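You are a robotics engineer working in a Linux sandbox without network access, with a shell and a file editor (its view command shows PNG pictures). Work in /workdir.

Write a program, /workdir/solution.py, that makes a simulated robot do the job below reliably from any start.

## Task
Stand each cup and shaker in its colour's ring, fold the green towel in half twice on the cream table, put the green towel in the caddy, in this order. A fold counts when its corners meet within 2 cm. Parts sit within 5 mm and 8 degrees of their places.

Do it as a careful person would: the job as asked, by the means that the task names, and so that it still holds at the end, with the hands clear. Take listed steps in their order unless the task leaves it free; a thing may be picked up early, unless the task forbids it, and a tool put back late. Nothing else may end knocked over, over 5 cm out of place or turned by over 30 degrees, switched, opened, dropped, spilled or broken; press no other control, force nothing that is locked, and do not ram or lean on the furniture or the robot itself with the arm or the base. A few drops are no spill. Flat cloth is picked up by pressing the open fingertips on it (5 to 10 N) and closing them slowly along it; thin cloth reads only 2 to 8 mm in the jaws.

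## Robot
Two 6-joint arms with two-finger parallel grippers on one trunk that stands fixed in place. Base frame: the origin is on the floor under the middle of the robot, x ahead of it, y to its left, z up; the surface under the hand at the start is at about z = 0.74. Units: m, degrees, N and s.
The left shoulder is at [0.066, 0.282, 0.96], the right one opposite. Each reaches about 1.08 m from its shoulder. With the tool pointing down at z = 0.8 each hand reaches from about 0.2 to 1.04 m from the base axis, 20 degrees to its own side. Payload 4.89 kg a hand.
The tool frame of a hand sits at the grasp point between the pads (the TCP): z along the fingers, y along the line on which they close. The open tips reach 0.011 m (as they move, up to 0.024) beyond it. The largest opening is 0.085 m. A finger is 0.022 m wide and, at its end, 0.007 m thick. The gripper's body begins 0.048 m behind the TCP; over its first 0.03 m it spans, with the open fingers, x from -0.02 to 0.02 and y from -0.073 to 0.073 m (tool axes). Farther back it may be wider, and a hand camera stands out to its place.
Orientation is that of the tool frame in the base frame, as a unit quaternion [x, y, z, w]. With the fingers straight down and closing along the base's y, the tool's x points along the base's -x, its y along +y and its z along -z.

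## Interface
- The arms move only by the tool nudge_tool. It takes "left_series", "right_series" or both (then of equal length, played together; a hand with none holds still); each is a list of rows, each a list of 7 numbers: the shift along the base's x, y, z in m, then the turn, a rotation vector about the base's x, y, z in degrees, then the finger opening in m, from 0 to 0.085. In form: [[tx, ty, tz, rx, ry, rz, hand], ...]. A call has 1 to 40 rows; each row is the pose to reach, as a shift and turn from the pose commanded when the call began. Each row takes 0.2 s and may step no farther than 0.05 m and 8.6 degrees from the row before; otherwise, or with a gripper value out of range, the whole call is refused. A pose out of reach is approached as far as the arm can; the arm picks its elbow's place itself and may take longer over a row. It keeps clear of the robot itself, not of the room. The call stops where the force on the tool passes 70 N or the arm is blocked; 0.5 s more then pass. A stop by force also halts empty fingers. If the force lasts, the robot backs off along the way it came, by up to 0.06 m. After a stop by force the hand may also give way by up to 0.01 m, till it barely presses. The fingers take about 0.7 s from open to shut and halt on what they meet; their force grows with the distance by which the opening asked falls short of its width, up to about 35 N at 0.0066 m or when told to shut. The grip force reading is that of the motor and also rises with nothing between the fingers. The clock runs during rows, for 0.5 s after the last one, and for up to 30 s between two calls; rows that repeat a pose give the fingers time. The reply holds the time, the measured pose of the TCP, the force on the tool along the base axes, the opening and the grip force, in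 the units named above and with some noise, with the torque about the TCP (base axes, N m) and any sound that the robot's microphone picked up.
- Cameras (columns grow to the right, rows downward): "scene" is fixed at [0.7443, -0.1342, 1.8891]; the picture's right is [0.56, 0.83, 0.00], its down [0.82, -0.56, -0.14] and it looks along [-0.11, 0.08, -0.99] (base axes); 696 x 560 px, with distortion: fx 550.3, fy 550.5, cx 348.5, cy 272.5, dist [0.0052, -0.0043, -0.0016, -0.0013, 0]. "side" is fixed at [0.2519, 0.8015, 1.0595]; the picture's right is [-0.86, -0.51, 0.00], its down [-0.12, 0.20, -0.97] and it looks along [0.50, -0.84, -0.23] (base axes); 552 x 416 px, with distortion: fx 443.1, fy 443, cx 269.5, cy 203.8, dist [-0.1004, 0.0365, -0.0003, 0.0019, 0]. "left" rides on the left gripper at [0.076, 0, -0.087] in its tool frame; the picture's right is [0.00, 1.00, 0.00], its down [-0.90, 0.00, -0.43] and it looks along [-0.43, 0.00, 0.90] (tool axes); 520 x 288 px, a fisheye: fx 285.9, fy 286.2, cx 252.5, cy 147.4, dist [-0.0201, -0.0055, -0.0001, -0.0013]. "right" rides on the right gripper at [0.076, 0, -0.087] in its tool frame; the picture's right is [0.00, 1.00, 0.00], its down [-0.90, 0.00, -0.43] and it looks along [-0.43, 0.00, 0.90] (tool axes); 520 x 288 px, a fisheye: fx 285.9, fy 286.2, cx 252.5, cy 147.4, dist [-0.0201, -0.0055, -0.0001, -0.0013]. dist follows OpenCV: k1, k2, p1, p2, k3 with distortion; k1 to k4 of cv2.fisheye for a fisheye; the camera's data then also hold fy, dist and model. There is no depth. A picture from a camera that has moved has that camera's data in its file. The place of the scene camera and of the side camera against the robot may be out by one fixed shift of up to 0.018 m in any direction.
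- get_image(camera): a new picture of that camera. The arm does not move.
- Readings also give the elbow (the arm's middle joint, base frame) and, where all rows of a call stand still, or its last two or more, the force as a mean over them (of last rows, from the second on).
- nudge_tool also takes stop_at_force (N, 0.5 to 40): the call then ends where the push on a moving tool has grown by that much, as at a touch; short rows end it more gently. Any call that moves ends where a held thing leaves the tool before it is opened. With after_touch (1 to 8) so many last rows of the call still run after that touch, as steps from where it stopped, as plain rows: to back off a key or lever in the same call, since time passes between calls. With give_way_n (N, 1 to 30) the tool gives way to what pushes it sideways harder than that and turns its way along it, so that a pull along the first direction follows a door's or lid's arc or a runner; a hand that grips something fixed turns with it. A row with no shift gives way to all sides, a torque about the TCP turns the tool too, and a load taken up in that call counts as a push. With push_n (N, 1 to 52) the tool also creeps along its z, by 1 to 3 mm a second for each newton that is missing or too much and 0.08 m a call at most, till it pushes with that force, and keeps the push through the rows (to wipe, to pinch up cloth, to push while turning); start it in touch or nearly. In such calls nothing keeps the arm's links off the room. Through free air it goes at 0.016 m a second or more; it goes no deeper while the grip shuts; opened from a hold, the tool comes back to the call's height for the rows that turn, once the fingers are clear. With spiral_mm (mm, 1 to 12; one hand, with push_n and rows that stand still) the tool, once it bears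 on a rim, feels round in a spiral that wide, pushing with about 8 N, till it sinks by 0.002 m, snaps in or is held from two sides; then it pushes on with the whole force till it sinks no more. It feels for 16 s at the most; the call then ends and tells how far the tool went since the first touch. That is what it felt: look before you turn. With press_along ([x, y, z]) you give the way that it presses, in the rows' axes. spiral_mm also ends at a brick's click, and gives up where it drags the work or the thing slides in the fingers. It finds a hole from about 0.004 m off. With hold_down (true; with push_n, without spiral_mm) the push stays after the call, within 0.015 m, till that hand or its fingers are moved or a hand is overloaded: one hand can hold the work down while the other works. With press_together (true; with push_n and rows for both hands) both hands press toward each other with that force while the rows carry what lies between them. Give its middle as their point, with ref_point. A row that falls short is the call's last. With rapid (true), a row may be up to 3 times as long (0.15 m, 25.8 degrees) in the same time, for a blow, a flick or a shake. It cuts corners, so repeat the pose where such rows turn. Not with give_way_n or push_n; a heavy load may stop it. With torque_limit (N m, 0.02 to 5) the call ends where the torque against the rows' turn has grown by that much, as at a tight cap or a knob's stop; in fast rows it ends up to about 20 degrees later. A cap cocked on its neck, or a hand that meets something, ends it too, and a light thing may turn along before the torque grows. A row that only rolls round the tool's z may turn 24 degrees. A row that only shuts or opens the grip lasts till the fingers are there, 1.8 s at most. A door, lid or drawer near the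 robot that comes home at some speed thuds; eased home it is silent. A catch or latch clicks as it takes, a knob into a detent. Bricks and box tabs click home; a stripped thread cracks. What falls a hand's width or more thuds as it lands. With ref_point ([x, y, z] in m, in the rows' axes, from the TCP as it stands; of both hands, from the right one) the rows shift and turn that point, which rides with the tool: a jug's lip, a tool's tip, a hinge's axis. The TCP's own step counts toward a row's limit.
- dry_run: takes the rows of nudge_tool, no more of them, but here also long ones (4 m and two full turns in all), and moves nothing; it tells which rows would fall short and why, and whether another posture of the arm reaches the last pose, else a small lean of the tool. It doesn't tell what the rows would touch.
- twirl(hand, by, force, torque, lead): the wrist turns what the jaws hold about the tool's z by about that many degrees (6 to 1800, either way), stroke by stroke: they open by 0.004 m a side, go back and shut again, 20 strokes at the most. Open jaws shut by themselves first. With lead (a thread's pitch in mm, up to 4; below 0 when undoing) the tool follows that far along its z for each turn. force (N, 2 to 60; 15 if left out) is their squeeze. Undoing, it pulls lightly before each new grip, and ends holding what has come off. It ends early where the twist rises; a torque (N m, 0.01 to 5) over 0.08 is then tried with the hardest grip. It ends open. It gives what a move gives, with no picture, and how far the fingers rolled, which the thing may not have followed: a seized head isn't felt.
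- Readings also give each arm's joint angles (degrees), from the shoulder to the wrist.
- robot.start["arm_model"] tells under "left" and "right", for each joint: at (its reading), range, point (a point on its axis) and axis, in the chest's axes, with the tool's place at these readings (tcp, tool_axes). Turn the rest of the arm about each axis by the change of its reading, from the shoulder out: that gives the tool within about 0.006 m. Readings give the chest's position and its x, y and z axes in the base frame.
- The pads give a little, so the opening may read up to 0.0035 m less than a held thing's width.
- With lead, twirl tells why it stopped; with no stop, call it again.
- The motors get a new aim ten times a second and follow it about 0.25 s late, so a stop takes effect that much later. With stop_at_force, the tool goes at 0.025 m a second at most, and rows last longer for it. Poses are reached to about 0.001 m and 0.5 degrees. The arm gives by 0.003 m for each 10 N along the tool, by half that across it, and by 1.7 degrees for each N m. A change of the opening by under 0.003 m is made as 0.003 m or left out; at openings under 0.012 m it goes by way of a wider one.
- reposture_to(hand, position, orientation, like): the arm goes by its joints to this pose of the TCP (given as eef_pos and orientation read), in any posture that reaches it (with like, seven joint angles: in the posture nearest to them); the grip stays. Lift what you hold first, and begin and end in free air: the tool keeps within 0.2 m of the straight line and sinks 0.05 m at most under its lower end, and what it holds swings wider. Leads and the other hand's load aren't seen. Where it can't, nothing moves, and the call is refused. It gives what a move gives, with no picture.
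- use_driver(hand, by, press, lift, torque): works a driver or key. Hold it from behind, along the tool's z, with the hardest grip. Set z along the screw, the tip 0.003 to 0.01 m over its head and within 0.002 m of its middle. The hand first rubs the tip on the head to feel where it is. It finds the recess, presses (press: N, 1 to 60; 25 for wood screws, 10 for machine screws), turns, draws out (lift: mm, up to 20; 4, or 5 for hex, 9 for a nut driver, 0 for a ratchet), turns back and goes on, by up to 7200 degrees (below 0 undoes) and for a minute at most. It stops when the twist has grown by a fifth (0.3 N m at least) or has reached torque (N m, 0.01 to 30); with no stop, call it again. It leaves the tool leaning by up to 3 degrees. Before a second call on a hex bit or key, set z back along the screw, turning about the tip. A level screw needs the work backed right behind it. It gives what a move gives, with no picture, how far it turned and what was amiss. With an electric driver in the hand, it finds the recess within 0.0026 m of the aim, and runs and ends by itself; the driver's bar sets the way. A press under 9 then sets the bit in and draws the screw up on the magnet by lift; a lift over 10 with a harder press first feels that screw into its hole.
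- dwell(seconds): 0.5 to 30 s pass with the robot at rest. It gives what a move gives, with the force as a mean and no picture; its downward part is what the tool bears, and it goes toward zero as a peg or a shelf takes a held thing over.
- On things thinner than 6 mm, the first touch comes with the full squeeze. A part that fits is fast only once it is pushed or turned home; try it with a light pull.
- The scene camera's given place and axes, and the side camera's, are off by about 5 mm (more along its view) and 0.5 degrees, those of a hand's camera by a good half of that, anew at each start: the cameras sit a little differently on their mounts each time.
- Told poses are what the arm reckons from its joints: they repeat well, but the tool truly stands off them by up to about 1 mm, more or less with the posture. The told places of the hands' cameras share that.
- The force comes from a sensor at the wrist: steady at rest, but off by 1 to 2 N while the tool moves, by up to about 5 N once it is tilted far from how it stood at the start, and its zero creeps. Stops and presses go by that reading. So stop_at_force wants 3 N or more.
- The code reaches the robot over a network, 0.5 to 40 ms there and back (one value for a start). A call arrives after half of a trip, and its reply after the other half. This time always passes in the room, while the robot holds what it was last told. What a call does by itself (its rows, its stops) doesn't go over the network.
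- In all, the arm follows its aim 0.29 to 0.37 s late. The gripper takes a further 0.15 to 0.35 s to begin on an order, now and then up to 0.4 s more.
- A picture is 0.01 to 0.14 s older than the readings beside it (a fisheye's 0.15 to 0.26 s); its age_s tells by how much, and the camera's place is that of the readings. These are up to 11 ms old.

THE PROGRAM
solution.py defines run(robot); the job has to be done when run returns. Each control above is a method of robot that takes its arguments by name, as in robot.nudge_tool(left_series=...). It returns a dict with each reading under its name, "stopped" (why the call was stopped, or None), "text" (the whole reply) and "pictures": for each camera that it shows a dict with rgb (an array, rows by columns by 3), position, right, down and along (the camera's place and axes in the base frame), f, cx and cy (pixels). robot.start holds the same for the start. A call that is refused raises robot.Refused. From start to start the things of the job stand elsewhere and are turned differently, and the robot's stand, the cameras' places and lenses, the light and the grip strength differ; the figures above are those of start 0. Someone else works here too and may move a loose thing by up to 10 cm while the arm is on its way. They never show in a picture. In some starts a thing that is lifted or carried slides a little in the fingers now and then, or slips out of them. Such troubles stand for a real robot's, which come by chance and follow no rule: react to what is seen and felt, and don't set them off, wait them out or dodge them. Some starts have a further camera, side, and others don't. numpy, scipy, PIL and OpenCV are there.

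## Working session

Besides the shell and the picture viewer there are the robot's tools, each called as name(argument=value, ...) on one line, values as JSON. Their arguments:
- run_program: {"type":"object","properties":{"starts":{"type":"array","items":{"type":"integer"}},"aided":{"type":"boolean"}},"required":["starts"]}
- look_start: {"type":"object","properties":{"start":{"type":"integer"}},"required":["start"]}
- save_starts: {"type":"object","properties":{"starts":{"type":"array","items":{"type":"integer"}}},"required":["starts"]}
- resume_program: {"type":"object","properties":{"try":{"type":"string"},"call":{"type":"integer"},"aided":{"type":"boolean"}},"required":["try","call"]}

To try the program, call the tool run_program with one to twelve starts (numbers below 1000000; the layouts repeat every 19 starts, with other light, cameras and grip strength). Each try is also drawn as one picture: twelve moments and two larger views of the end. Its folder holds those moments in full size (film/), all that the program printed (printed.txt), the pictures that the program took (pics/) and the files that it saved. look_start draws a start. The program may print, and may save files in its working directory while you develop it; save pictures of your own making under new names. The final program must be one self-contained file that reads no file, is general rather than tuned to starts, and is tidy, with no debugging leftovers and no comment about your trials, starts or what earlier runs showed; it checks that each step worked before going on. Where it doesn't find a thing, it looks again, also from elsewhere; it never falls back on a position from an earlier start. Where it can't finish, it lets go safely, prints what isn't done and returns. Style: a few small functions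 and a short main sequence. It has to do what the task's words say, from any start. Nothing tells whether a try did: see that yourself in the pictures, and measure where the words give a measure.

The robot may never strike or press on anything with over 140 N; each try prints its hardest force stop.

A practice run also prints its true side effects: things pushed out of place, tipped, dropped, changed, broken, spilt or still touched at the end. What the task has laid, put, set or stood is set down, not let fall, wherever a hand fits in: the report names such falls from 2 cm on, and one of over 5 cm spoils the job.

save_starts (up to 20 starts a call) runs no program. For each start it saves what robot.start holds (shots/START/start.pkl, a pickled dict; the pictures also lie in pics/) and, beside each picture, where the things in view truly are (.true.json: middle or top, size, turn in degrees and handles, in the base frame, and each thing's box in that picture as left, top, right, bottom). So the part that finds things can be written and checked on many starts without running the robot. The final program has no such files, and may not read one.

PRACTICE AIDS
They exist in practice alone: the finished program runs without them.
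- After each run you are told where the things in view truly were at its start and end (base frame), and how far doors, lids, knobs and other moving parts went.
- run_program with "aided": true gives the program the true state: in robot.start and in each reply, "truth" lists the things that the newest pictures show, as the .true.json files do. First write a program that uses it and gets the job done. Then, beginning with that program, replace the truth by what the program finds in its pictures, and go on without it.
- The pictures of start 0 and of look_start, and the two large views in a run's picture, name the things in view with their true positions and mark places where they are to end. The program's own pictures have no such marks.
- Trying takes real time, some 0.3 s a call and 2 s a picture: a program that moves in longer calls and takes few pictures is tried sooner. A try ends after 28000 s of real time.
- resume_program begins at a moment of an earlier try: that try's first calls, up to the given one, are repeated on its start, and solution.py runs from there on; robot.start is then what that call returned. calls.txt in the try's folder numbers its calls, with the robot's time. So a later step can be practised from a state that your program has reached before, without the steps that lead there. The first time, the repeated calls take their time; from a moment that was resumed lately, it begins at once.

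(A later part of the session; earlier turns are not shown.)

```bash
cd /workdir && ls && wc -l src/*.py && cat src/towel.py
```

```text
build.sh
calib011.pkl
claim
head.py
hook0.py
hook9.py
hookn.py
hookp.py
hookt.py
lib.py
mont.py
pics
runs
shots
shots.py
solution.py
src
start0
starts.py
sumlog.py
t_cad.py
t_col.py
t_crop.py
t_dbg.py
t_dims.py
t_dims2.py
t_edge.py
t_fake.py
t_find.py
t_fing.py
t_flat.py
t_hue.py
t_m.py
t_o.py
t_pin.py
t_plan.py
t_rel.py
t_ring.py
t_s9.py
t_spine.py
t_start.py
t_stripe.py
t_table.py
t_tail.py
t_trail.py
t_v9.py
truth.txt
tu.py
tw.py
v
    67 src/caddy.py
    96 src/cloth.py
   113 src/cloth_old.py
   241 src/core.py
    59 src/dev.py
    46 src/exp1.py
    46 src/exp10.py
    60 src/exp2.py
   100 src/exp3.py
    44 src/exp4.py
    41 src/exp5.py
    41 src/exp6.py
    60 src/exp7.py
    40 src/exp8.py
    64 src/exp9.py
   217 src/handle.py
    43 src/move.py
    18 src/p1.py
    15 src/p2.py
    20 src/p3.py
    17 src/p4.py
   199 src/pieces.py
    31 src/plan.py
    23 src/res.py
   141 src/room.py
   372 src/towel.py
   283 src/towel_old.py
     8 src/tr.py
   240 src/vision.py
  2745 total


# ---------------------------------------------------------------- holding the towel

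PRESS = 7.0
CORNER_INSET, CORNER_OPENING = 0.024, 0.062
RUN_UP = 0.1


@dataclass(frozen=True, eq=False)
class Pinch:
    """Where the fingers meet on the cloth, and the bearing from there into it, across which they close."""
    xy: np.ndarray
    inward: float
    opening: float = CORNER_OPENING
    yaw: float = 0.0

    def suited(self, hand, aim):
        """The pinch with the wrist set so that it has room to bring the cloth round to that bearing."""
        best = facing(hand, self.xy) - wrap(aim - self.inward) / 2
        return replace(self, yaw=self.inward + 180 * np.round((best - self.inward) / 180))

    def pose(self, height):
        return pose(self.xy, TABLE_Z + tip_reach(self.opening) + height, self.yaw, self.opening)

    def possible(self, room, hand):
        floor = 0.012 if room.in_caddy(self.xy) else 0.006
        return risk(hand, self.pose(floor)[None], room.table, room.clouds())[0] < 3


def corner_pinch(outline, tip):
    return Pinch(tip + CORNER_INSET * outline.inward(tip), bearing(outline.inward(tip)))


def holding(room):
    return [h for h in HANDS if room.at[h][6] == 0 and room.width(h) > 0.0005]


def press(room, pinches):
    """Lowers the open fingertips until each hand presses on the cloth with about PRESS."""
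    room.move({h: [p.pose(0.04)] for h, p in pinches.items()}, hold=2)
    free = {h: room.force(h)[2] for h in pinches}
    room.move({h: [p.pose(0.0)] for h, p in pinches.items()}, step=0.005, stop_at_force=5)
    for _ in range(12):
        excess = {h: room.force(h)[2] - free[h] - PRESS for h in pinches}
        if max(map(abs, excess.values())) < 1.8:
            return
        room.move({h: [raised(room.at[h], 0.0004 * e)] for h, e in excess.items()})


def pinch(room, pinches):
    """Presses the open fingertips on the towel and closes them slowly along it, for each of {hand: Pinch}."""
    if not all(p.possible(room, h) for h, p in pinches.items()):
        raise Mishap("the towel lies where it cannot be pinched")
    room.move({h: [opened(over(room.at[h]), p.opening), p.pose(0.14)] for h, p in pinches.items()})
    if any(norm(room.at[h][:3] - p.pose(0.14)[:3]) > 0.01 for h, p in pinches.items()):
        raise Mishap("the arms were stopped on their way")
    room.pinches.update(pinches)
    for _ in range(3):
        press(room, pinches)
        widths = {h: np.append(np.linspace(p.opening, 0.013, CLOSING), 0) for h, p in pinches.items()}
        rises = {h: tip_reach((w[1:] + w[:-1]) / 2) - tip_reach(w[0]) for h, w in widths.items()}
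        room.move({h: [opened(raised(room.at[h], z), w) for z, w in zip(rises[h], widths[h][1:])] for h in pinches})
        room.move({h: [raised(room.at[h], 0.015)] for h in pinches}, step=0.02)
        pinches = {h: replace(p, opening=min(p.opening + 0.012, FULL_OPEN)) for h, p in pinches.items() if h not in holding(room)}
        if not pinches:
            return
    raise Mishap("the towel was not caught")


CLOSING = 5


def hold_pose(room, hand, xy, z, inward):
    """The pose in which the cloth leaves that hand at the bearing inward."""
    middle, grip = facing(hand, xy), room.pinches[hand]
    return pose(xy, z, middle + np.clip(wrap(grip.yaw + inward - grip.inward - middle), -158, 158), 0)


def abreast(way):
    """The bearing from the right hand to the left when they stand in a line across that way."""
    return (way + 90) % 180


def inward_of(hand, way, splay=45.0):
    """The bearing of the cloth from a hand of a pair that goes that way: toward the other hand, and back by splay."""
    to_other = abreast(way) + 180 * (hand == "left")
    return to_other + splay * np.sign(wrap(way + 180 - to_other))


def pair(room, centre, z, span, way, splay=45.0):
    """Both hands side by side about that centre, with the held tips pointing outward and by splay that way."""
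    return {h: hold_pose(room, h, centre + SIDE[h] * span / 2 * heading(abreast(way)), z, inward_of(h, way, splay)) for h in HANDS}


def span_of(room):
    return norm(room.at["left"][:2] - room.at["right"][:2])


def carry(room, *stages, **options):
    """Moves through the stages, each {hand: pose}, and checks that the towel stays in the fingers."""
    held = holding(room)
    paths = {h: [eased(h, stage[h], room.table) for stage in stages] for h in stages[0]}
    for _ in range(4):
        stop = room.move(paths, **options)
        if holding(room) != held:
            raise Mishap("the towel slipped")
        if "left the tool" not in (stop or ""):
            return stop
        left = min(sum(norm(q[:3] - path[-1][:3]) < norm(room.at[h][:3] - path[-1][:3]) for q in path) for h, path in paths.items())
        paths = {h: path[-max(left, 1):] for h, path in paths.items()}
    return stop


def lift(room, z):
    carry(room, {h: raised(room.at[h], max(z - room.at[h][2], 0)) for h in holding(room)})


def trailing(hang, height=0.011, run_up=0.1):
    """Points (how far back, z) that draw cloth which hangs that far over the table, without slack, till the fingertips are at that height."""
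    down = np.linspace(0.0, hang - height, 8)
    down = np.append(-0.03, down) if run_up else down
    ahead = hang * (1 - np.minimum(1 - down / hang, 1) ** 1.7) + run_up * np.sqrt(ramp(down, -0.03, down[-1]))
    return list(zip(ahead[-1] - ahead, TABLE_Z + tip_reach(0) + hang - down))


def release(room, hands, z=0.775):
    """Sets down what these hands hold of the towel and draws them back along the fingers."""
    if any(room.at[h][2] > z + 0.003 for h in hands):
        room.move({h: [raised(room.at[h], min(z - room.at[h][2], 0))] for h in hands}, step=0.02, stop_at_force=8)
    room.grip(hands, 0.02)
    backs = {h: shifted(room.at[h], rotation(room.at[h]).apply([0, 0, -0.05])) for h in hands}
    room.move({h: [q, eased(h, pose(q, max(q[2], TRAVEL_Z), q[5], 0.02), room.table)] for h, q in backs.items()})


def lay(room, stages):
    """Hangs the towel between the hands at the first stage, lets it come to rest and draws it through the others."""
    lift(room, stages[0]["left"][2] - 0.12)
    turn_abreast(room, stages[0])
    room.robot.dwell(seconds=0.5)
    carry(room, *stages[1:], step=0.03)


def turn_abreast(room, goal):
    """Brings both hands to their goals while their line turns and changes its length evenly."""
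    ends = [np.array([poses["right"], poses["left"]]) for poses in (room.at, goal)]
    lines = [(bearing(q[1] - q[0]), norm(q[1, :2] - q[0, :2])) for q in ends]
    stages = []
    for t in (0.25, 0.5, 0.75, 1.0):
        q, (way, length) = ((1 - t) * np.array(a) + t * np.array(b) for a, b in (ends, lines))
        q[:, :2] = q[:, :2].mean(axis=0) + np.outer((-0.5, 0.5), length * heading(way))
        stages.append(dict(right=q[0], left=q[1]))
    carry(room, *stages)


# ---------------------------------------------------------------- spreading the towel

def lane(room):
    """The y of the middle of the free strip between the caddy and the board."""
    x, y = room.grid.xy[:, 0, 0], room.grid.xy[0, :, 1]
    free = room.clearance()[abs(x - room.table[0] - 0.065) < 0.12].min(axis=0)
    return y[np.argmax(np.minimum(free, 0.21) - 0.2 * abs(y - room.caddy.centre[1] - 0.42))]


def look_at_towel(room, xy, hands=HANDS):
    xy = np.clip(xy, (0.33, room.table[1] - 0.2), room.table + (0.2, 0.35))
    room.move({h: [over(room.at[h]), eased(h, pose(xy + (0, SIDE[h] * 0.17), 1.06, -90 * SIDE[h]), room.table)] for h in hands})
    return outline_in(room, room.look(*hands))


def outline_in(room, views):
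    room.note_flat_things(views)
    shakers = [piece.cloud() for piece in room.others() if piece.colour == "green"]
    return Outline([view.without(shakers) for view in views], room.table)


def find_towel(room):
    return look_at_towel(room, outline_in(room, room.overview()).centre)


def pinch_a_tip(room, outline):
    """Pinches the likeliest corner that a hand can get at, or else any part of the towel."""
    inner = outline.points[np.argsort(norm(outline.points - outline.centre))[::200]]
    for grip in [corner_pinch(outline, tip) for tip in outline.tips()] + [Pinch(xy, 0.0) for xy in inner]:
        for hand in sorted(HANDS, key=lambda h: norm(shoulder(h)[:2] - grip.xy)):
            grip = grip.suited(hand, grip.inward)
            if grip.possible(room, hand):
                room.park(OTHER[hand])
                return pinch(room, {hand: grip})
    raise Failed("the towel is out of reach")


def take_tail(room, hand):
    """Hangs the towel from this hand, trails it over the table and pinches its far tip with the other."""
    side, other = SIDE[hand], OTHER[hand]
    x, y = max(room.table[0] - 0.22, 0.42), np.clip(lane(room), -0.08, 0.0)
    stages = [{hand: hold_pose(room, hand, (x, y + side * (0.42 - back)), z, -90 * side)} for back, z in trailing(DIAGONAL - 0.04, 0.2)]
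    for attempt in range(3):
        room.go(other, over(room.at[other]), eased(other, pose((x, y - side * 0.45), 1.0, 90 * side), room.table))
        lift(room, 1.15)
        carry(room, {hand: hold_pose(room, hand, (x, y), 1.33, -90 * side)}, stages[0])
        carry(room, *stages[1:], step=0.035)
        outline = look_at_towel(room, (x, y - side * 0.03), [other])
        tip = outline.rim[np.argmax(norm(outline.rim - room.at[hand][:2]))]
        NOTE('tail', hand, outline.squareness(tip), norm(tip - room.at[hand][:2]), tip)
        if outline.squareness(tip) > CLEAN:
            break
    pinch(room, {other: corner_pinch(outline, tip).suited(other, 90 * side)})


CLEAN = 0.6


def take_diagonal(room):
    """From one hand's hold on the towel, gets hold of two opposite corners."""
    hand = holding(room)[0]
    for _ in range(4):
        take_tail(room, hand)
        centre = np.array([max(room.table[0] - 0.22, 0.45), lane(room)])
        carry(room, pair(room, centre, 0.97, min(span_of(room), 0.42), 180, 0))
        carry(room, pair(room, centre, 0.97, DIAGONAL_SPAN, 180, 0), step=0.004, stop_at_force=3)
        NOTE('span', span_of(room))
        if span_of(room) > DIAGONAL_SPAN - 0.015:
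            return
        carry(room, pair(room, centre, 0.85, span_of(room) - 0.03, 180, 0))
        release(room, [hand], 0.85)
        hand = OTHER[hand]
    raise Mishap("the towel is tangled")


DIAGONAL_SPAN = 0.51


def ear_near(outline, spot):
    return max(outline.tips(), key=lambda tip: outline.squareness(tip) - 4 * norm(tip - spot))


def take_short_edge(room):
    """Lays the towel doubled along the held diagonal, and moves one hand to the corner that then lies on top."""
    end = np.array([max(room.table[0] - 0.2, 0.43), lane(room)])
    for attempt in range(3):
        lay(room, [pair(room, end + (back, 0), z, DIAGONAL_SPAN, 180, 0) for back, z in trailing(0.27, 0.035)])
        outline = outline_in(room, room.look("scene"))
        keeper = "left" if outline.stripe_bearing(end + (0.08, 0)) < 0 else "right"
        spot = end + (0.26, 0.1 * SIDE[keeper])
        ear = ear_near(outline, spot)
        NOTE('ear', keeper, outline.stripe_bearing(end + (0.08, 0)), outline.squareness(ear), ear - spot, ear)
        if outline.squareness(ear) - 4 * norm(ear - spot) > CLEAN - 0.25:
            break
    other = OTHER[keeper]
    release(room, [other], 0.8)
    outline = look_at_towel(room, ear, [other])
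    ear = ear_near(outline, ear)
    NOTE('ear2', outline.squareness(ear), norm(ear - room.at[keeper][:2]), ear)
    pinch(room, {other: corner_pinch(outline, ear).suited(other, inward_of(other, 0))})


EDGE_SPAN = 0.29


def lay_flat(room):
    """Lays the towel out, away from the robot, from the held corners of a short edge; returns where its middle lies."""
    centre = np.array([max(room.table[0] - 0.08, 0.62), lane(room)])
    lay(room, [pair(room, centre + (LONG / 2 - 0.02 - back, 0), z, EDGE_SPAN, 0) for back, z in trailing(LONG - 0.03)])
    release(room, HANDS)
    return centre


def edge_pinches(room, outline, way):
    """Pinches for the free corners of a short edge that faces about that way, or None."""
    tips = [tip for tip in outline.tips() if outline.squareness(tip) > CLEAN]
    for right, left in sorted(((a, b) for a in tips for b in tips), key=lambda ends: -min(map(outline.squareness, ends))):
        line = left - right
        if abs(norm(line) - SHORT + 0.01) < 0.025 and unit(line)[1] > 0.5 and (right + line / 2 - outline.centre) @ heading(way) > 0:
            grips = {h: corner_pinch(outline, tip).suited(h, inward_of(h, way)) for h, tip in zip(HANDS, (left, right))}
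            if all(grip.possible(room, h) for h, grip in grips.items()):
                return grips
    return None


def spread(room, outline):
    """Lays the towel out, by its far edge or else by way of a diagonal; returns where it lies then."""
    grips = outline and outline.area > 0.75 * LONG * SHORT and edge_pinches(room, outline, 0)
    if grips:
        pinch(room, grips)
    else:
        if outline:
            pinch_a_tip(room, outline)
        take_diagonal(room)
        take_short_edge(room)
    return lay_flat(room)


# ---------------------------------------------------------------- folding the towel and putting it away

SIZES = ((LONG, SHORT), (SHORT, LONG / 2), (LONG / 2, SHORT / 2))
FOLD_WAYS = (135, 180)
FOLD = [dict(held=0.015, slack=0.004, landing=(0.016, 0.012), z=0.777), dict(held=0.02, slack=0.004, landing=(0.018, 0.014), z=0.779)]
PAIR = dict(inset=0.03, opening=0.075)
STOW = dict(opening=0.06, inset=0.02, z=0.84)


def lower_corner(room, view, hand, way, spot):
    """The corner of the lower half near that spot, and how square it looks."""
    outline = Outline([view], room.table)
    near = outline.rim[norm(outline.rim - spot) < 0.09]
    if not len(near):
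        return spot, 0.0
    tip = near[np.argmin(near @ heading(inward_of(hand, way)))]
    return tip, outline.squareness(tip)


def fold(room, folds):
    """Lays the lower half of the held towel down backward, and brings the held corners over onto its corners."""
    how, way, (length, width), span = FOLD[folds], FOLD_WAYS[folds], SIZES[folds], span_of(room)
    centre = np.array([max(room.table[0] - 0.12, 0.56), lane(room)])
    ahead, side = heading(way), heading(abreast(way))
    crease, top = centre - length / 4 * ahead, length / 2 - how["held"]
    hang = length - how["held"]
    under = [(back, z) for back, z in trailing(hang, hang * (1 - (length / 2 - how["slack"]) / hang) ** (1 / 1.7))]
    above = trailing(top, 0.06, 0)
    points = under + [(above[0][0] - back, z) for back, z in above]
    for attempt in range(3):
        lay(room, [pair(room, crease + s * ahead, z, span, way) for s, z in points])
        spots = {h: crease + (length / 2 - how["slack"]) * ahead + SIDE[h] * width / 2 * side for h in HANDS}
        found = {h: lower_corner(room, view, h, way, spots[h]) for h, view in zip(HANDS, room.look(*HANDS))}
        NOTE('lower', folds, *[x for h in HANDS for x in (turned(found[h][0] - spots[h], -way) * 1e3, found[h][1])])
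        if all(square > CLEAN and norm(tip - spots[h]) < 0.04 for h, (tip, square) in found.items()):
            break
        carry(room, pair(room, crease, points[len(under)][1], span, way))
    else:
        found = {h: (spots[h], 0) for h in HANDS}
    ends = {h: found[h][0] - how["landing"][0] * ahead - SIDE[h] * how["landing"][1] * side for h in HANDS}
    excess = max(norm(ends["left"] - ends["right"]) - span - 0.008, 0) / 2
    carry(room, *({h: pose(ends[h] - SIDE[h] * excess * side, z, room.at[h][5], 0) for h in HANDS} for z in (0.795, how["z"])), step=0.015)
    BEFORE_RELEASE(room, folds, way)
    release(room, HANDS, how["z"])
    return centre


def side_pinches(room, outline):
    """Pinches for both ends of that side of the once folded towel which faces the robot."""
    corners = outline.corners()
    corners = np.roll(corners, 2 * int((corners[1] - corners[3]) @ heading(225) < 0), axis=0)
    grips = {}
    for hand, i, (inset, opening) in (("left", 1, (PAIR["inset"], PAIR["opening"])), ("right", 2, (CORNER_INSET, CORNER_OPENING))):
        inward = unit(unit(corners[i + 1] - corners[i]) + unit(corners[i - 1] - corners[i]))
        grips[hand] = Pinch(corners[i] + inset * inward, bearing(inward), opening).suited(hand, inward_of(hand, FOLD_WAYS[1]))
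    return grips


def stow(room, outline):
    """Draws the folded towel by its closed corner over the caddy's wall into the compartment."""
    corners, half = outline.corners(), np.array(SIZES[2][::-1]) * (0.5, -0.5)
    way = room.caddy.yaw + bearing(half)
    lead = np.argmax(corners @ heading(-45))
    inward = unit(unit(corners[(lead + 1) % 4] - corners[lead]) + unit(corners[lead - 1] - corners[lead]))
    aim = bearing(inward) + wrap(way - bearing(corners[lead] - corners[lead - 2]))
    pinch(room, {"right": Pinch(corners[lead] + STOW["inset"] * inward, bearing(inward), STOW["opening"]).suited("right", aim)})
    end = room.caddy.world(COMPARTMENT + half) + (0.006 - STOW["inset"]) * heading(way)
    stages = [{"right": hold_pose(room, "right", end - back * heading(way), z, aim)}
              for back, z in ((0.37, STOW["z"]), (0.12, STOW["z"]), (0, 0.785))]
    carry(room, stages[0], step=0.02)
    carry(room, *stages[1:], step=0.02)
    release(room, ["right"], 0.785)


def is_shaped(outline, folds, tolerance):
    """Whether the outline is the rectangle that the towel makes when folded that often."""
    gaps, errors = outline.flaws(*SIZES[folds])
    return gaps.max() < tolerance and -2 * tolerance < errors.min() and errors.max() < 1.5 * tolerance \
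        and abs(outline.area / np.prod(SIZES[folds]) - 1.02) < 5 * tolerance + 0.03 * folds
```

```bash
cd /workdir && cat src/exp10.py && cat src/cloth.py && cat t_fake.py hookn.py build.sh
```

```text
RNG = np.random.default_rng(START + 200)
def pick(*a): return a[RNG.integers(len(a))]
def mm(x): return np.round(1e3 * np.asarray(x)).astype(int).tolist()
LAST = {}
def BEFORE_RELEASE(room, folds, way):
    t = TAG[0]; tag('T held'); room.pictures(*HANDS); TAG[0] = t; LAST.update(tcp={h: room.at[h].copy() for h in HANDS}, held=tc3(room), way=way)
def report(room, folds):
    c = tc3(room); out = []
    for h in HANDS:
        q = LAST['tcp'][h]; f = lambda p: mm(np.append(turned(p[:2] - q[:2], -LAST['way']) * (1, -SIDE[h]), p[2] - 0.741))
        out += [h] + [(int(k), f(LAST['held'][k]), f(c[k])) for k in range(4) if norm(LAST['held'][k, :2] - q[:2]) < 0.09]
    log('LANDED', folds, *out)
def apart(c): return mm([norm(c[i] - c[j]) for i, j in ((0, 1), (2, 3), (0, 3), (1, 2), (0, 2), (1, 3))])
def run(robot):
    global CORNER_INSET, CORNER_OPENING
    room = Room(Spy(robot)); room.overview(); pickle.dump((room.table, room.white, room.mount), open('room.pkl', 'wb'))
    room.caddy = Caddy(np.array(room.robot.truth['cream table']['top'][:2]) + (0.065, -0.39), 0.0)
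    spot, folds = None, 0
    while room.reply['t'] < LIMIT or (folds and room.reply['t'] < LIMIT + 80):
        try:
            TAG[0] = 'T'; CORNER_INSET, CORNER_OPENING = 0.024, 0.062
            if holding(room): spot = spread(room, None)
            o = find_towel(room) if spot is None else look_at_towel(room, spot); c = tc3(room)
            log('STATE', folds, 'area %.2f' % (o.area / np.prod(SIZES[folds])), *map(mm, o.flaws(*SIZES[folds])), 'true', apart(c) if folds else errs(c[:, :2])[0], 'z', mm(c[:, 2] - 0.741))
            if folds: report(room, folds)
            if folds == 2:
                stow(room, o); tag('T end'); look_around(room, room.caddy.world(COMPARTMENT), 0.28, [0]); log('STOW', apart(tc3(room))); return
            if folds == 1 and max(sorted(apart(c))[:2]) < 45:
                PAIR.update(pick(dict(inset=0.03, opening=0.075), dict(inset=0.038, opening=0.085), dict(inset=0.026, opening=0.065)))
                pinch(room, side_pinches(room, o)); log('PAIR', PAIR, mm([room.width(h) for h in HANDS])); lift(room, 0.83)
                tag('T lifted'); room.pictures(*HANDS); TAG[0] = 'T'; log('LIFTED', mm(tc3(room)[:, 2] - 0.741))
                spot = fold(room, 1); folds = 2; continue
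            folds = 0
            CORNER_INSET, CORNER_OPENING = style = pick((0.024, 0.062), (0.018, 0.056))
            grips = o.area > 0.75 * LONG * SHORT and edge_pinches(room, o, 150)
            if grips:
                FOLD[0].update(slack=pick(0.0, 0.008))
                pinch(room, grips); log('EDGE', style, FOLD[0], mm([room.width(h) for h in HANDS])); spot = fold(room, 0); folds = 1
            else:
                CORNER_INSET, CORNER_OPENING = 0.024, 0.062; spot = spread(room, o)
        except Mishap as e:
            log('MISHAP', e); spot = None; folds = 0
            if len(holding(room)) == 2: room.grip(['right'], 0.03)
            for h in HANDS:
                if h not in holding(room): room.go(h, opened(over(room.at[h]), 0.06))
LIMIT = 330


# ---------------------------------------------------------------- seeing the towel

LONG, SHORT = 0.472, 0.328
DIAGONAL = np.hypot(LONG, SHORT)


def filled(green):
    return cv2.morphologyEx(green.astype(np.uint8), cv2.MORPH_CLOSE, disc(6))


class Outline:
    """The towel's shape on the table, as all the views together leave it."""

    def __init__(self, views, table):
        self.grid = grid = Grid(table, TABLE_HALF + 0.02, 0.002)
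        clear, like = (np.array([grid.view(v.picture, image(v), TABLE_Z + 0.002) for v in views])
                       for image in (lambda v: v.clear, lambda v: v.likeness("towel")))
        hidden = clear < 0.99
        nearest = np.argmin([norm(grid.xy - v.picture["position"][:2]) for v in views] + 9 * hidden, axis=0)
        self.green = np.take_along_axis(like * ~hidden, nearest[None], axis=0)[0]
        patches = filled(self.green > 0.5)
        for green, unknown in zip(like, hidden):
            patches &= cv2.dilate(filled((green > 0.3) | unknown), disc(2))
        contours = cv2.findContours(patches, cv2.RETR_EXTERNAL, cv2.CHAIN_APPROX_NONE)[0]
        if not contours or max(map(cv2.contourArea, contours)) * grid.cell ** 2 < 0.002:
            raise Mishap("the towel is not in view")
        contour = max(contours, key=cv2.contourArea)
        self.mask = cv2.drawContours(np.zeros_like(patches), [contour], -1, 1, -1)
        self.rim = grid.xy[contour[:, 0, 1], contour[:, 0, 0]]
        self.points = grid.xy[self.mask > 0]
        self.area = len(self.points) * grid.cell ** 2
        self.centre = self.points.mean(axis=0)

    def inward(self, tip):
        return unit(self.points[norm(self.points - tip) < 0.045].mean(axis=0) - tip)

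    def squareness(self, tip):
        """Up to 1, how much that tip looks like a corner of the towel that lies flat and free."""
        around = Grid((0, 0), 0.04, 0.002).xy.reshape(-1, 2)
        around = around[norm(around) < 0.04]
        inside = unit(around) @ self.inward(tip) > np.sqrt(0.5)
        spots = tip + around - 0.003 * self.inward(tip)
        return np.where(inside, self.grid.read(self.green, spots), -self.grid.read(self.mask, spots)).sum() / inside.sum()

    def tips(self):
        """The points that stick out, those most like a free corner first."""
        tips = np.unique(self.rim[np.argmax(heading(np.arange(0, 360, 10)) @ self.rim.T, axis=1)], axis=0)
        return sorted(tips, key=lambda tip: -self.squareness(tip) - 2 * norm(tip - self.centre))

    def stripe_bearing(self, xy):
        """Which way, from -90 to 90, the stripes run around that point."""
        gx, gy = np.gradient(cv2.GaussianBlur(self.green, (0, 0), 1.0)) * cv2.erode(self.mask, disc(3))
        near = norm(self.grid.xy - xy) < 0.07
        return bearing([(gy * gy - gx * gx)[near].sum(), -2 * (gx * gy)[near].sum()]) / 2

    def corners(self):
        """Where its four straight sides meet, counterclockwise and starting with a longer side."""
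        body = self.grid.xy[cv2.morphologyEx(self.mask, cv2.MORPH_OPEN, disc(14)) > 0]
        box = cv2.boxPoints(cv2.minAreaRect((body if len(body) else self.rim).astype(np.float32))).astype(float)
        box = np.roll(box, int(norm(box[1] - box[0]) < norm(box[2] - box[1])), axis=0)
        normals, levels = [], []
        for a, b in zip(box, np.roll(box, -1, axis=0)):
            along, inside = (self.rim - a) @ unit(b - a), (self.rim - a) @ across(unit(b - a))
            side = self.rim[(abs(inside - 0.02) < 0.03) & (abs(along - norm(b - a) / 2) < 0.38 * norm(b - a))]
            line = cv2.fitLine(1000 * (side if len(side) > 9 else np.array([a, b])), cv2.DIST_L1, 0, 0.01, 0.01).ravel()
            normals.append(across(line[:2]))
            levels.append(normals[-1] @ line[2:] / 1000)
        return np.array([np.linalg.lstsq([normals[i - 1], normals[i]], [levels[i - 1], levels[i]])[0] for i in range(4)], float)

    def flaws(self, long, short):
        """How much is missing at each corner, and by how much each side differs from that of such a rectangle."""
        corners = self.corners()
        return cKDTree(self.points).query(corners)[0], norm(np.roll(corners, -1, axis=0) - corners) - (long, short, long, short)

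    def stripe_near(self, xy, inward):
        """The middle of the stripe that runs inward from near that point."""
        offsets = np.arange(-0.02, 0.0201, 0.001)
        band = xy + offsets[:, None, None] * across(inward) + np.linspace(-0.008, 0.016, 13)[:, None] * inward
        pale = ndimage.gaussian_filter1d(1 - self.grid.read(self.green, band).mean(axis=1), 3)
        return xy + offsets[np.argmax(pale)] * across(inward)

    def halving_points(self, inset, striped):
        """The two points, that far inside its long sides, between which it folds in half."""
        corners = self.corners()
        ends = (corners[[0, 2]] + corners[[1, 3]]) / 2
        inward = unit(ends[1] - ends[0])
        ends += np.outer((inset, -inset), inward)
        if not striped:
            return ends
        offsets = self.rim - ends.mean(axis=0)
        middle_rim = (offsets @ across(inward))[abs(offsets @ inward) < 0.07]
        middle = ends.mean(axis=0) + across(inward) * np.mean([np.median(middle_rim[side * middle_rim > 0]) for side in (1, -1)])
        beside = middle - self.stripe_near(middle, inward)
        return np.array([self.stripe_near(ends[0], inward), self.stripe_near(ends[1], -inward)]) + beside
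# kinematic stand-in for the robot: catches exceptions and impossible poses before a real try
import sys,os,numpy as np
from scipy.spatial.transform import Rotation as Rot
from starts import start
class Fake:
    class Refused(Exception): pass
    def __init__(s,n):
        s.start,tr=start(n); s.start['truth']=list(tr.values()); s.r={k:v for k,v in s.start.items() if k!='pictures'}; s.r['stopped']=None; s.r['text']=''; s.poses=[]
    def nudge_tool(s,**k):
        r=dict(s.r)
        for h in ('left','right'):
            rows=k.get(h+'_series')
            if rows:
                rows=np.array(rows); assert len(rows)<=40 and np.isfinite(rows).all(); R=Rot.from_rotvec(np.vstack([[0,0,0],rows[:,3:6]]),degrees=True)
                assert np.degrees((R[1:]*R[:-1].inv()).magnitude()).max()<=8.6, 'turn'
                assert np.linalg.norm(np.diff(np.vstack([[0,0,0],rows[:,:3]]),axis=0),axis=1).max()<=(0.15 if k.get('rapid') else 0.05)
                r[h+'_eef_pos']=np.array(r[h+'_eef_pos'])+rows[-1,:3]; r[h+'_orientation']=(R[-1]*Rot.from_quat(r[h+'_orientation'])).as_quat(); r[h+'_width']=max(rows[-1,6],0.002); n=len(rows)
                s.poses.append((h,r[h+'_eef_pos'],r[h+'_orientation']))
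        r['t']+=0.5+0.2*n; s.r=r; return r
    def dwell(s,seconds): return s.r
    def get_image(s,camera): return dict(pictures={camera:s.start['pictures'][camera]},truth=s.start['truth'])
if __name__=='__main__':
    n=int(sys.argv[1]); f=Fake(n); os.makedirs(f'/tmp/fake_start{n}',exist_ok=True); os.chdir(f'/tmp/fake_start{n}'); os.system('rm -f log.txt shots.pkl')
    g={'__name__':'sol'}; exec(compile(open('/workdir/solution.py').read(),'/workdir/solution.py','exec'),g)
    if len(sys.argv)>2: exec(sys.argv[2],g)
    g['run'](f)
exec(open('/workdir/hook0.py').read())
_Out=Outline
def run(robot):
    global look_at_towel, Outline
    room=Room(Spy(robot)); locate_caddy(room); room.placed={p.name for p in PIECES}; TAG[0]='T'; board=room.board.copy()
    _lat=look_at_towel
    def look_at_towel(room,xy,hands=HANDS):
        try: _lat(room,xy,hands)
        except Mishap: pass
        room.board=board
        if 'short_edge' in TAG[0]: return O(np.array(xy)-(0.07,0),(0.1,0.1),45,room.table)
        return O(np.array(xy),(0.1,0.1),45,room.table)
    o=Outline(room.overview(),room.table); print(START,'T',room.table.round(3),'lane',round(lane(room)-room.table[1],3),end=' ')
    _Out.stripe_bearing=lambda s,xy:(-35,35)[START%2]
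    try:
        pinch_a_tip(room,o); take_diagonal(room)
        globals()['ear_near']=lambda o,spot:(spot if norm(o.centre-spot)>0.08 or len(o.points)>3000 else o.tips()[np.argmax(np.array(o.tips())[:,0])])
        _Out.inward=lambda s,tip:unit(s.centre-tip) if len(s.points)<3000 or len(s.points)>9000 else np.array([-1.,0])
        _Out.squareness=lambda s,tip:0.9
        take_short_edge(room); c=lay_flat(room); look_at_towel(room,c); o=O(c,(LONG,SHORT),0,room.table)
        _Out.inward=lambda s,tip:unit(s.points[norm(s.points - tip) < 0.045].mean(axis=0) - tip)
        pinch(room,edge_pinches(room,o,0)); lay_flat(room); look_at_towel(room,c)
        globals()['lower_corner']=lambda room,view,hand,way,spot:(spot,0.9); globals()['BEFORE_RELEASE']=lambda *a:0; _l=Room.look; Room.look=lambda s,*c:_l(s)*len(c)
        pinch(room,edge_pinches(room,o,150)); c=fold(room,0); look_at_towel(room,c); o=O(c,SIZES[1],45,room.table); print('f1',c.round(2),end=' ')
        g=side_pinches(room,o); print([g[h].xy.round(2) for h in HANDS],end=' '); pinch(room,g); c=fold(room,1); look_at_towel(room,c); o=O(c,SIZES[2],90,room.table); print('f2',c.round(2),end=' ')
        stow(room,o); print('t',round(room.reply['t']))
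    except (Mishap,Failed) as e: print('MISHAP',e,TAG[0])
    [print('   ',b) for b in BAD[:4]]
#!/bin/bash
cd /workdir; F=""; for f in "$@"; do F="$F src/$f.py"; done; cat $F > solution.py; python3 -c "import ast;ast.parse(open('solution.py').read())" && date
```

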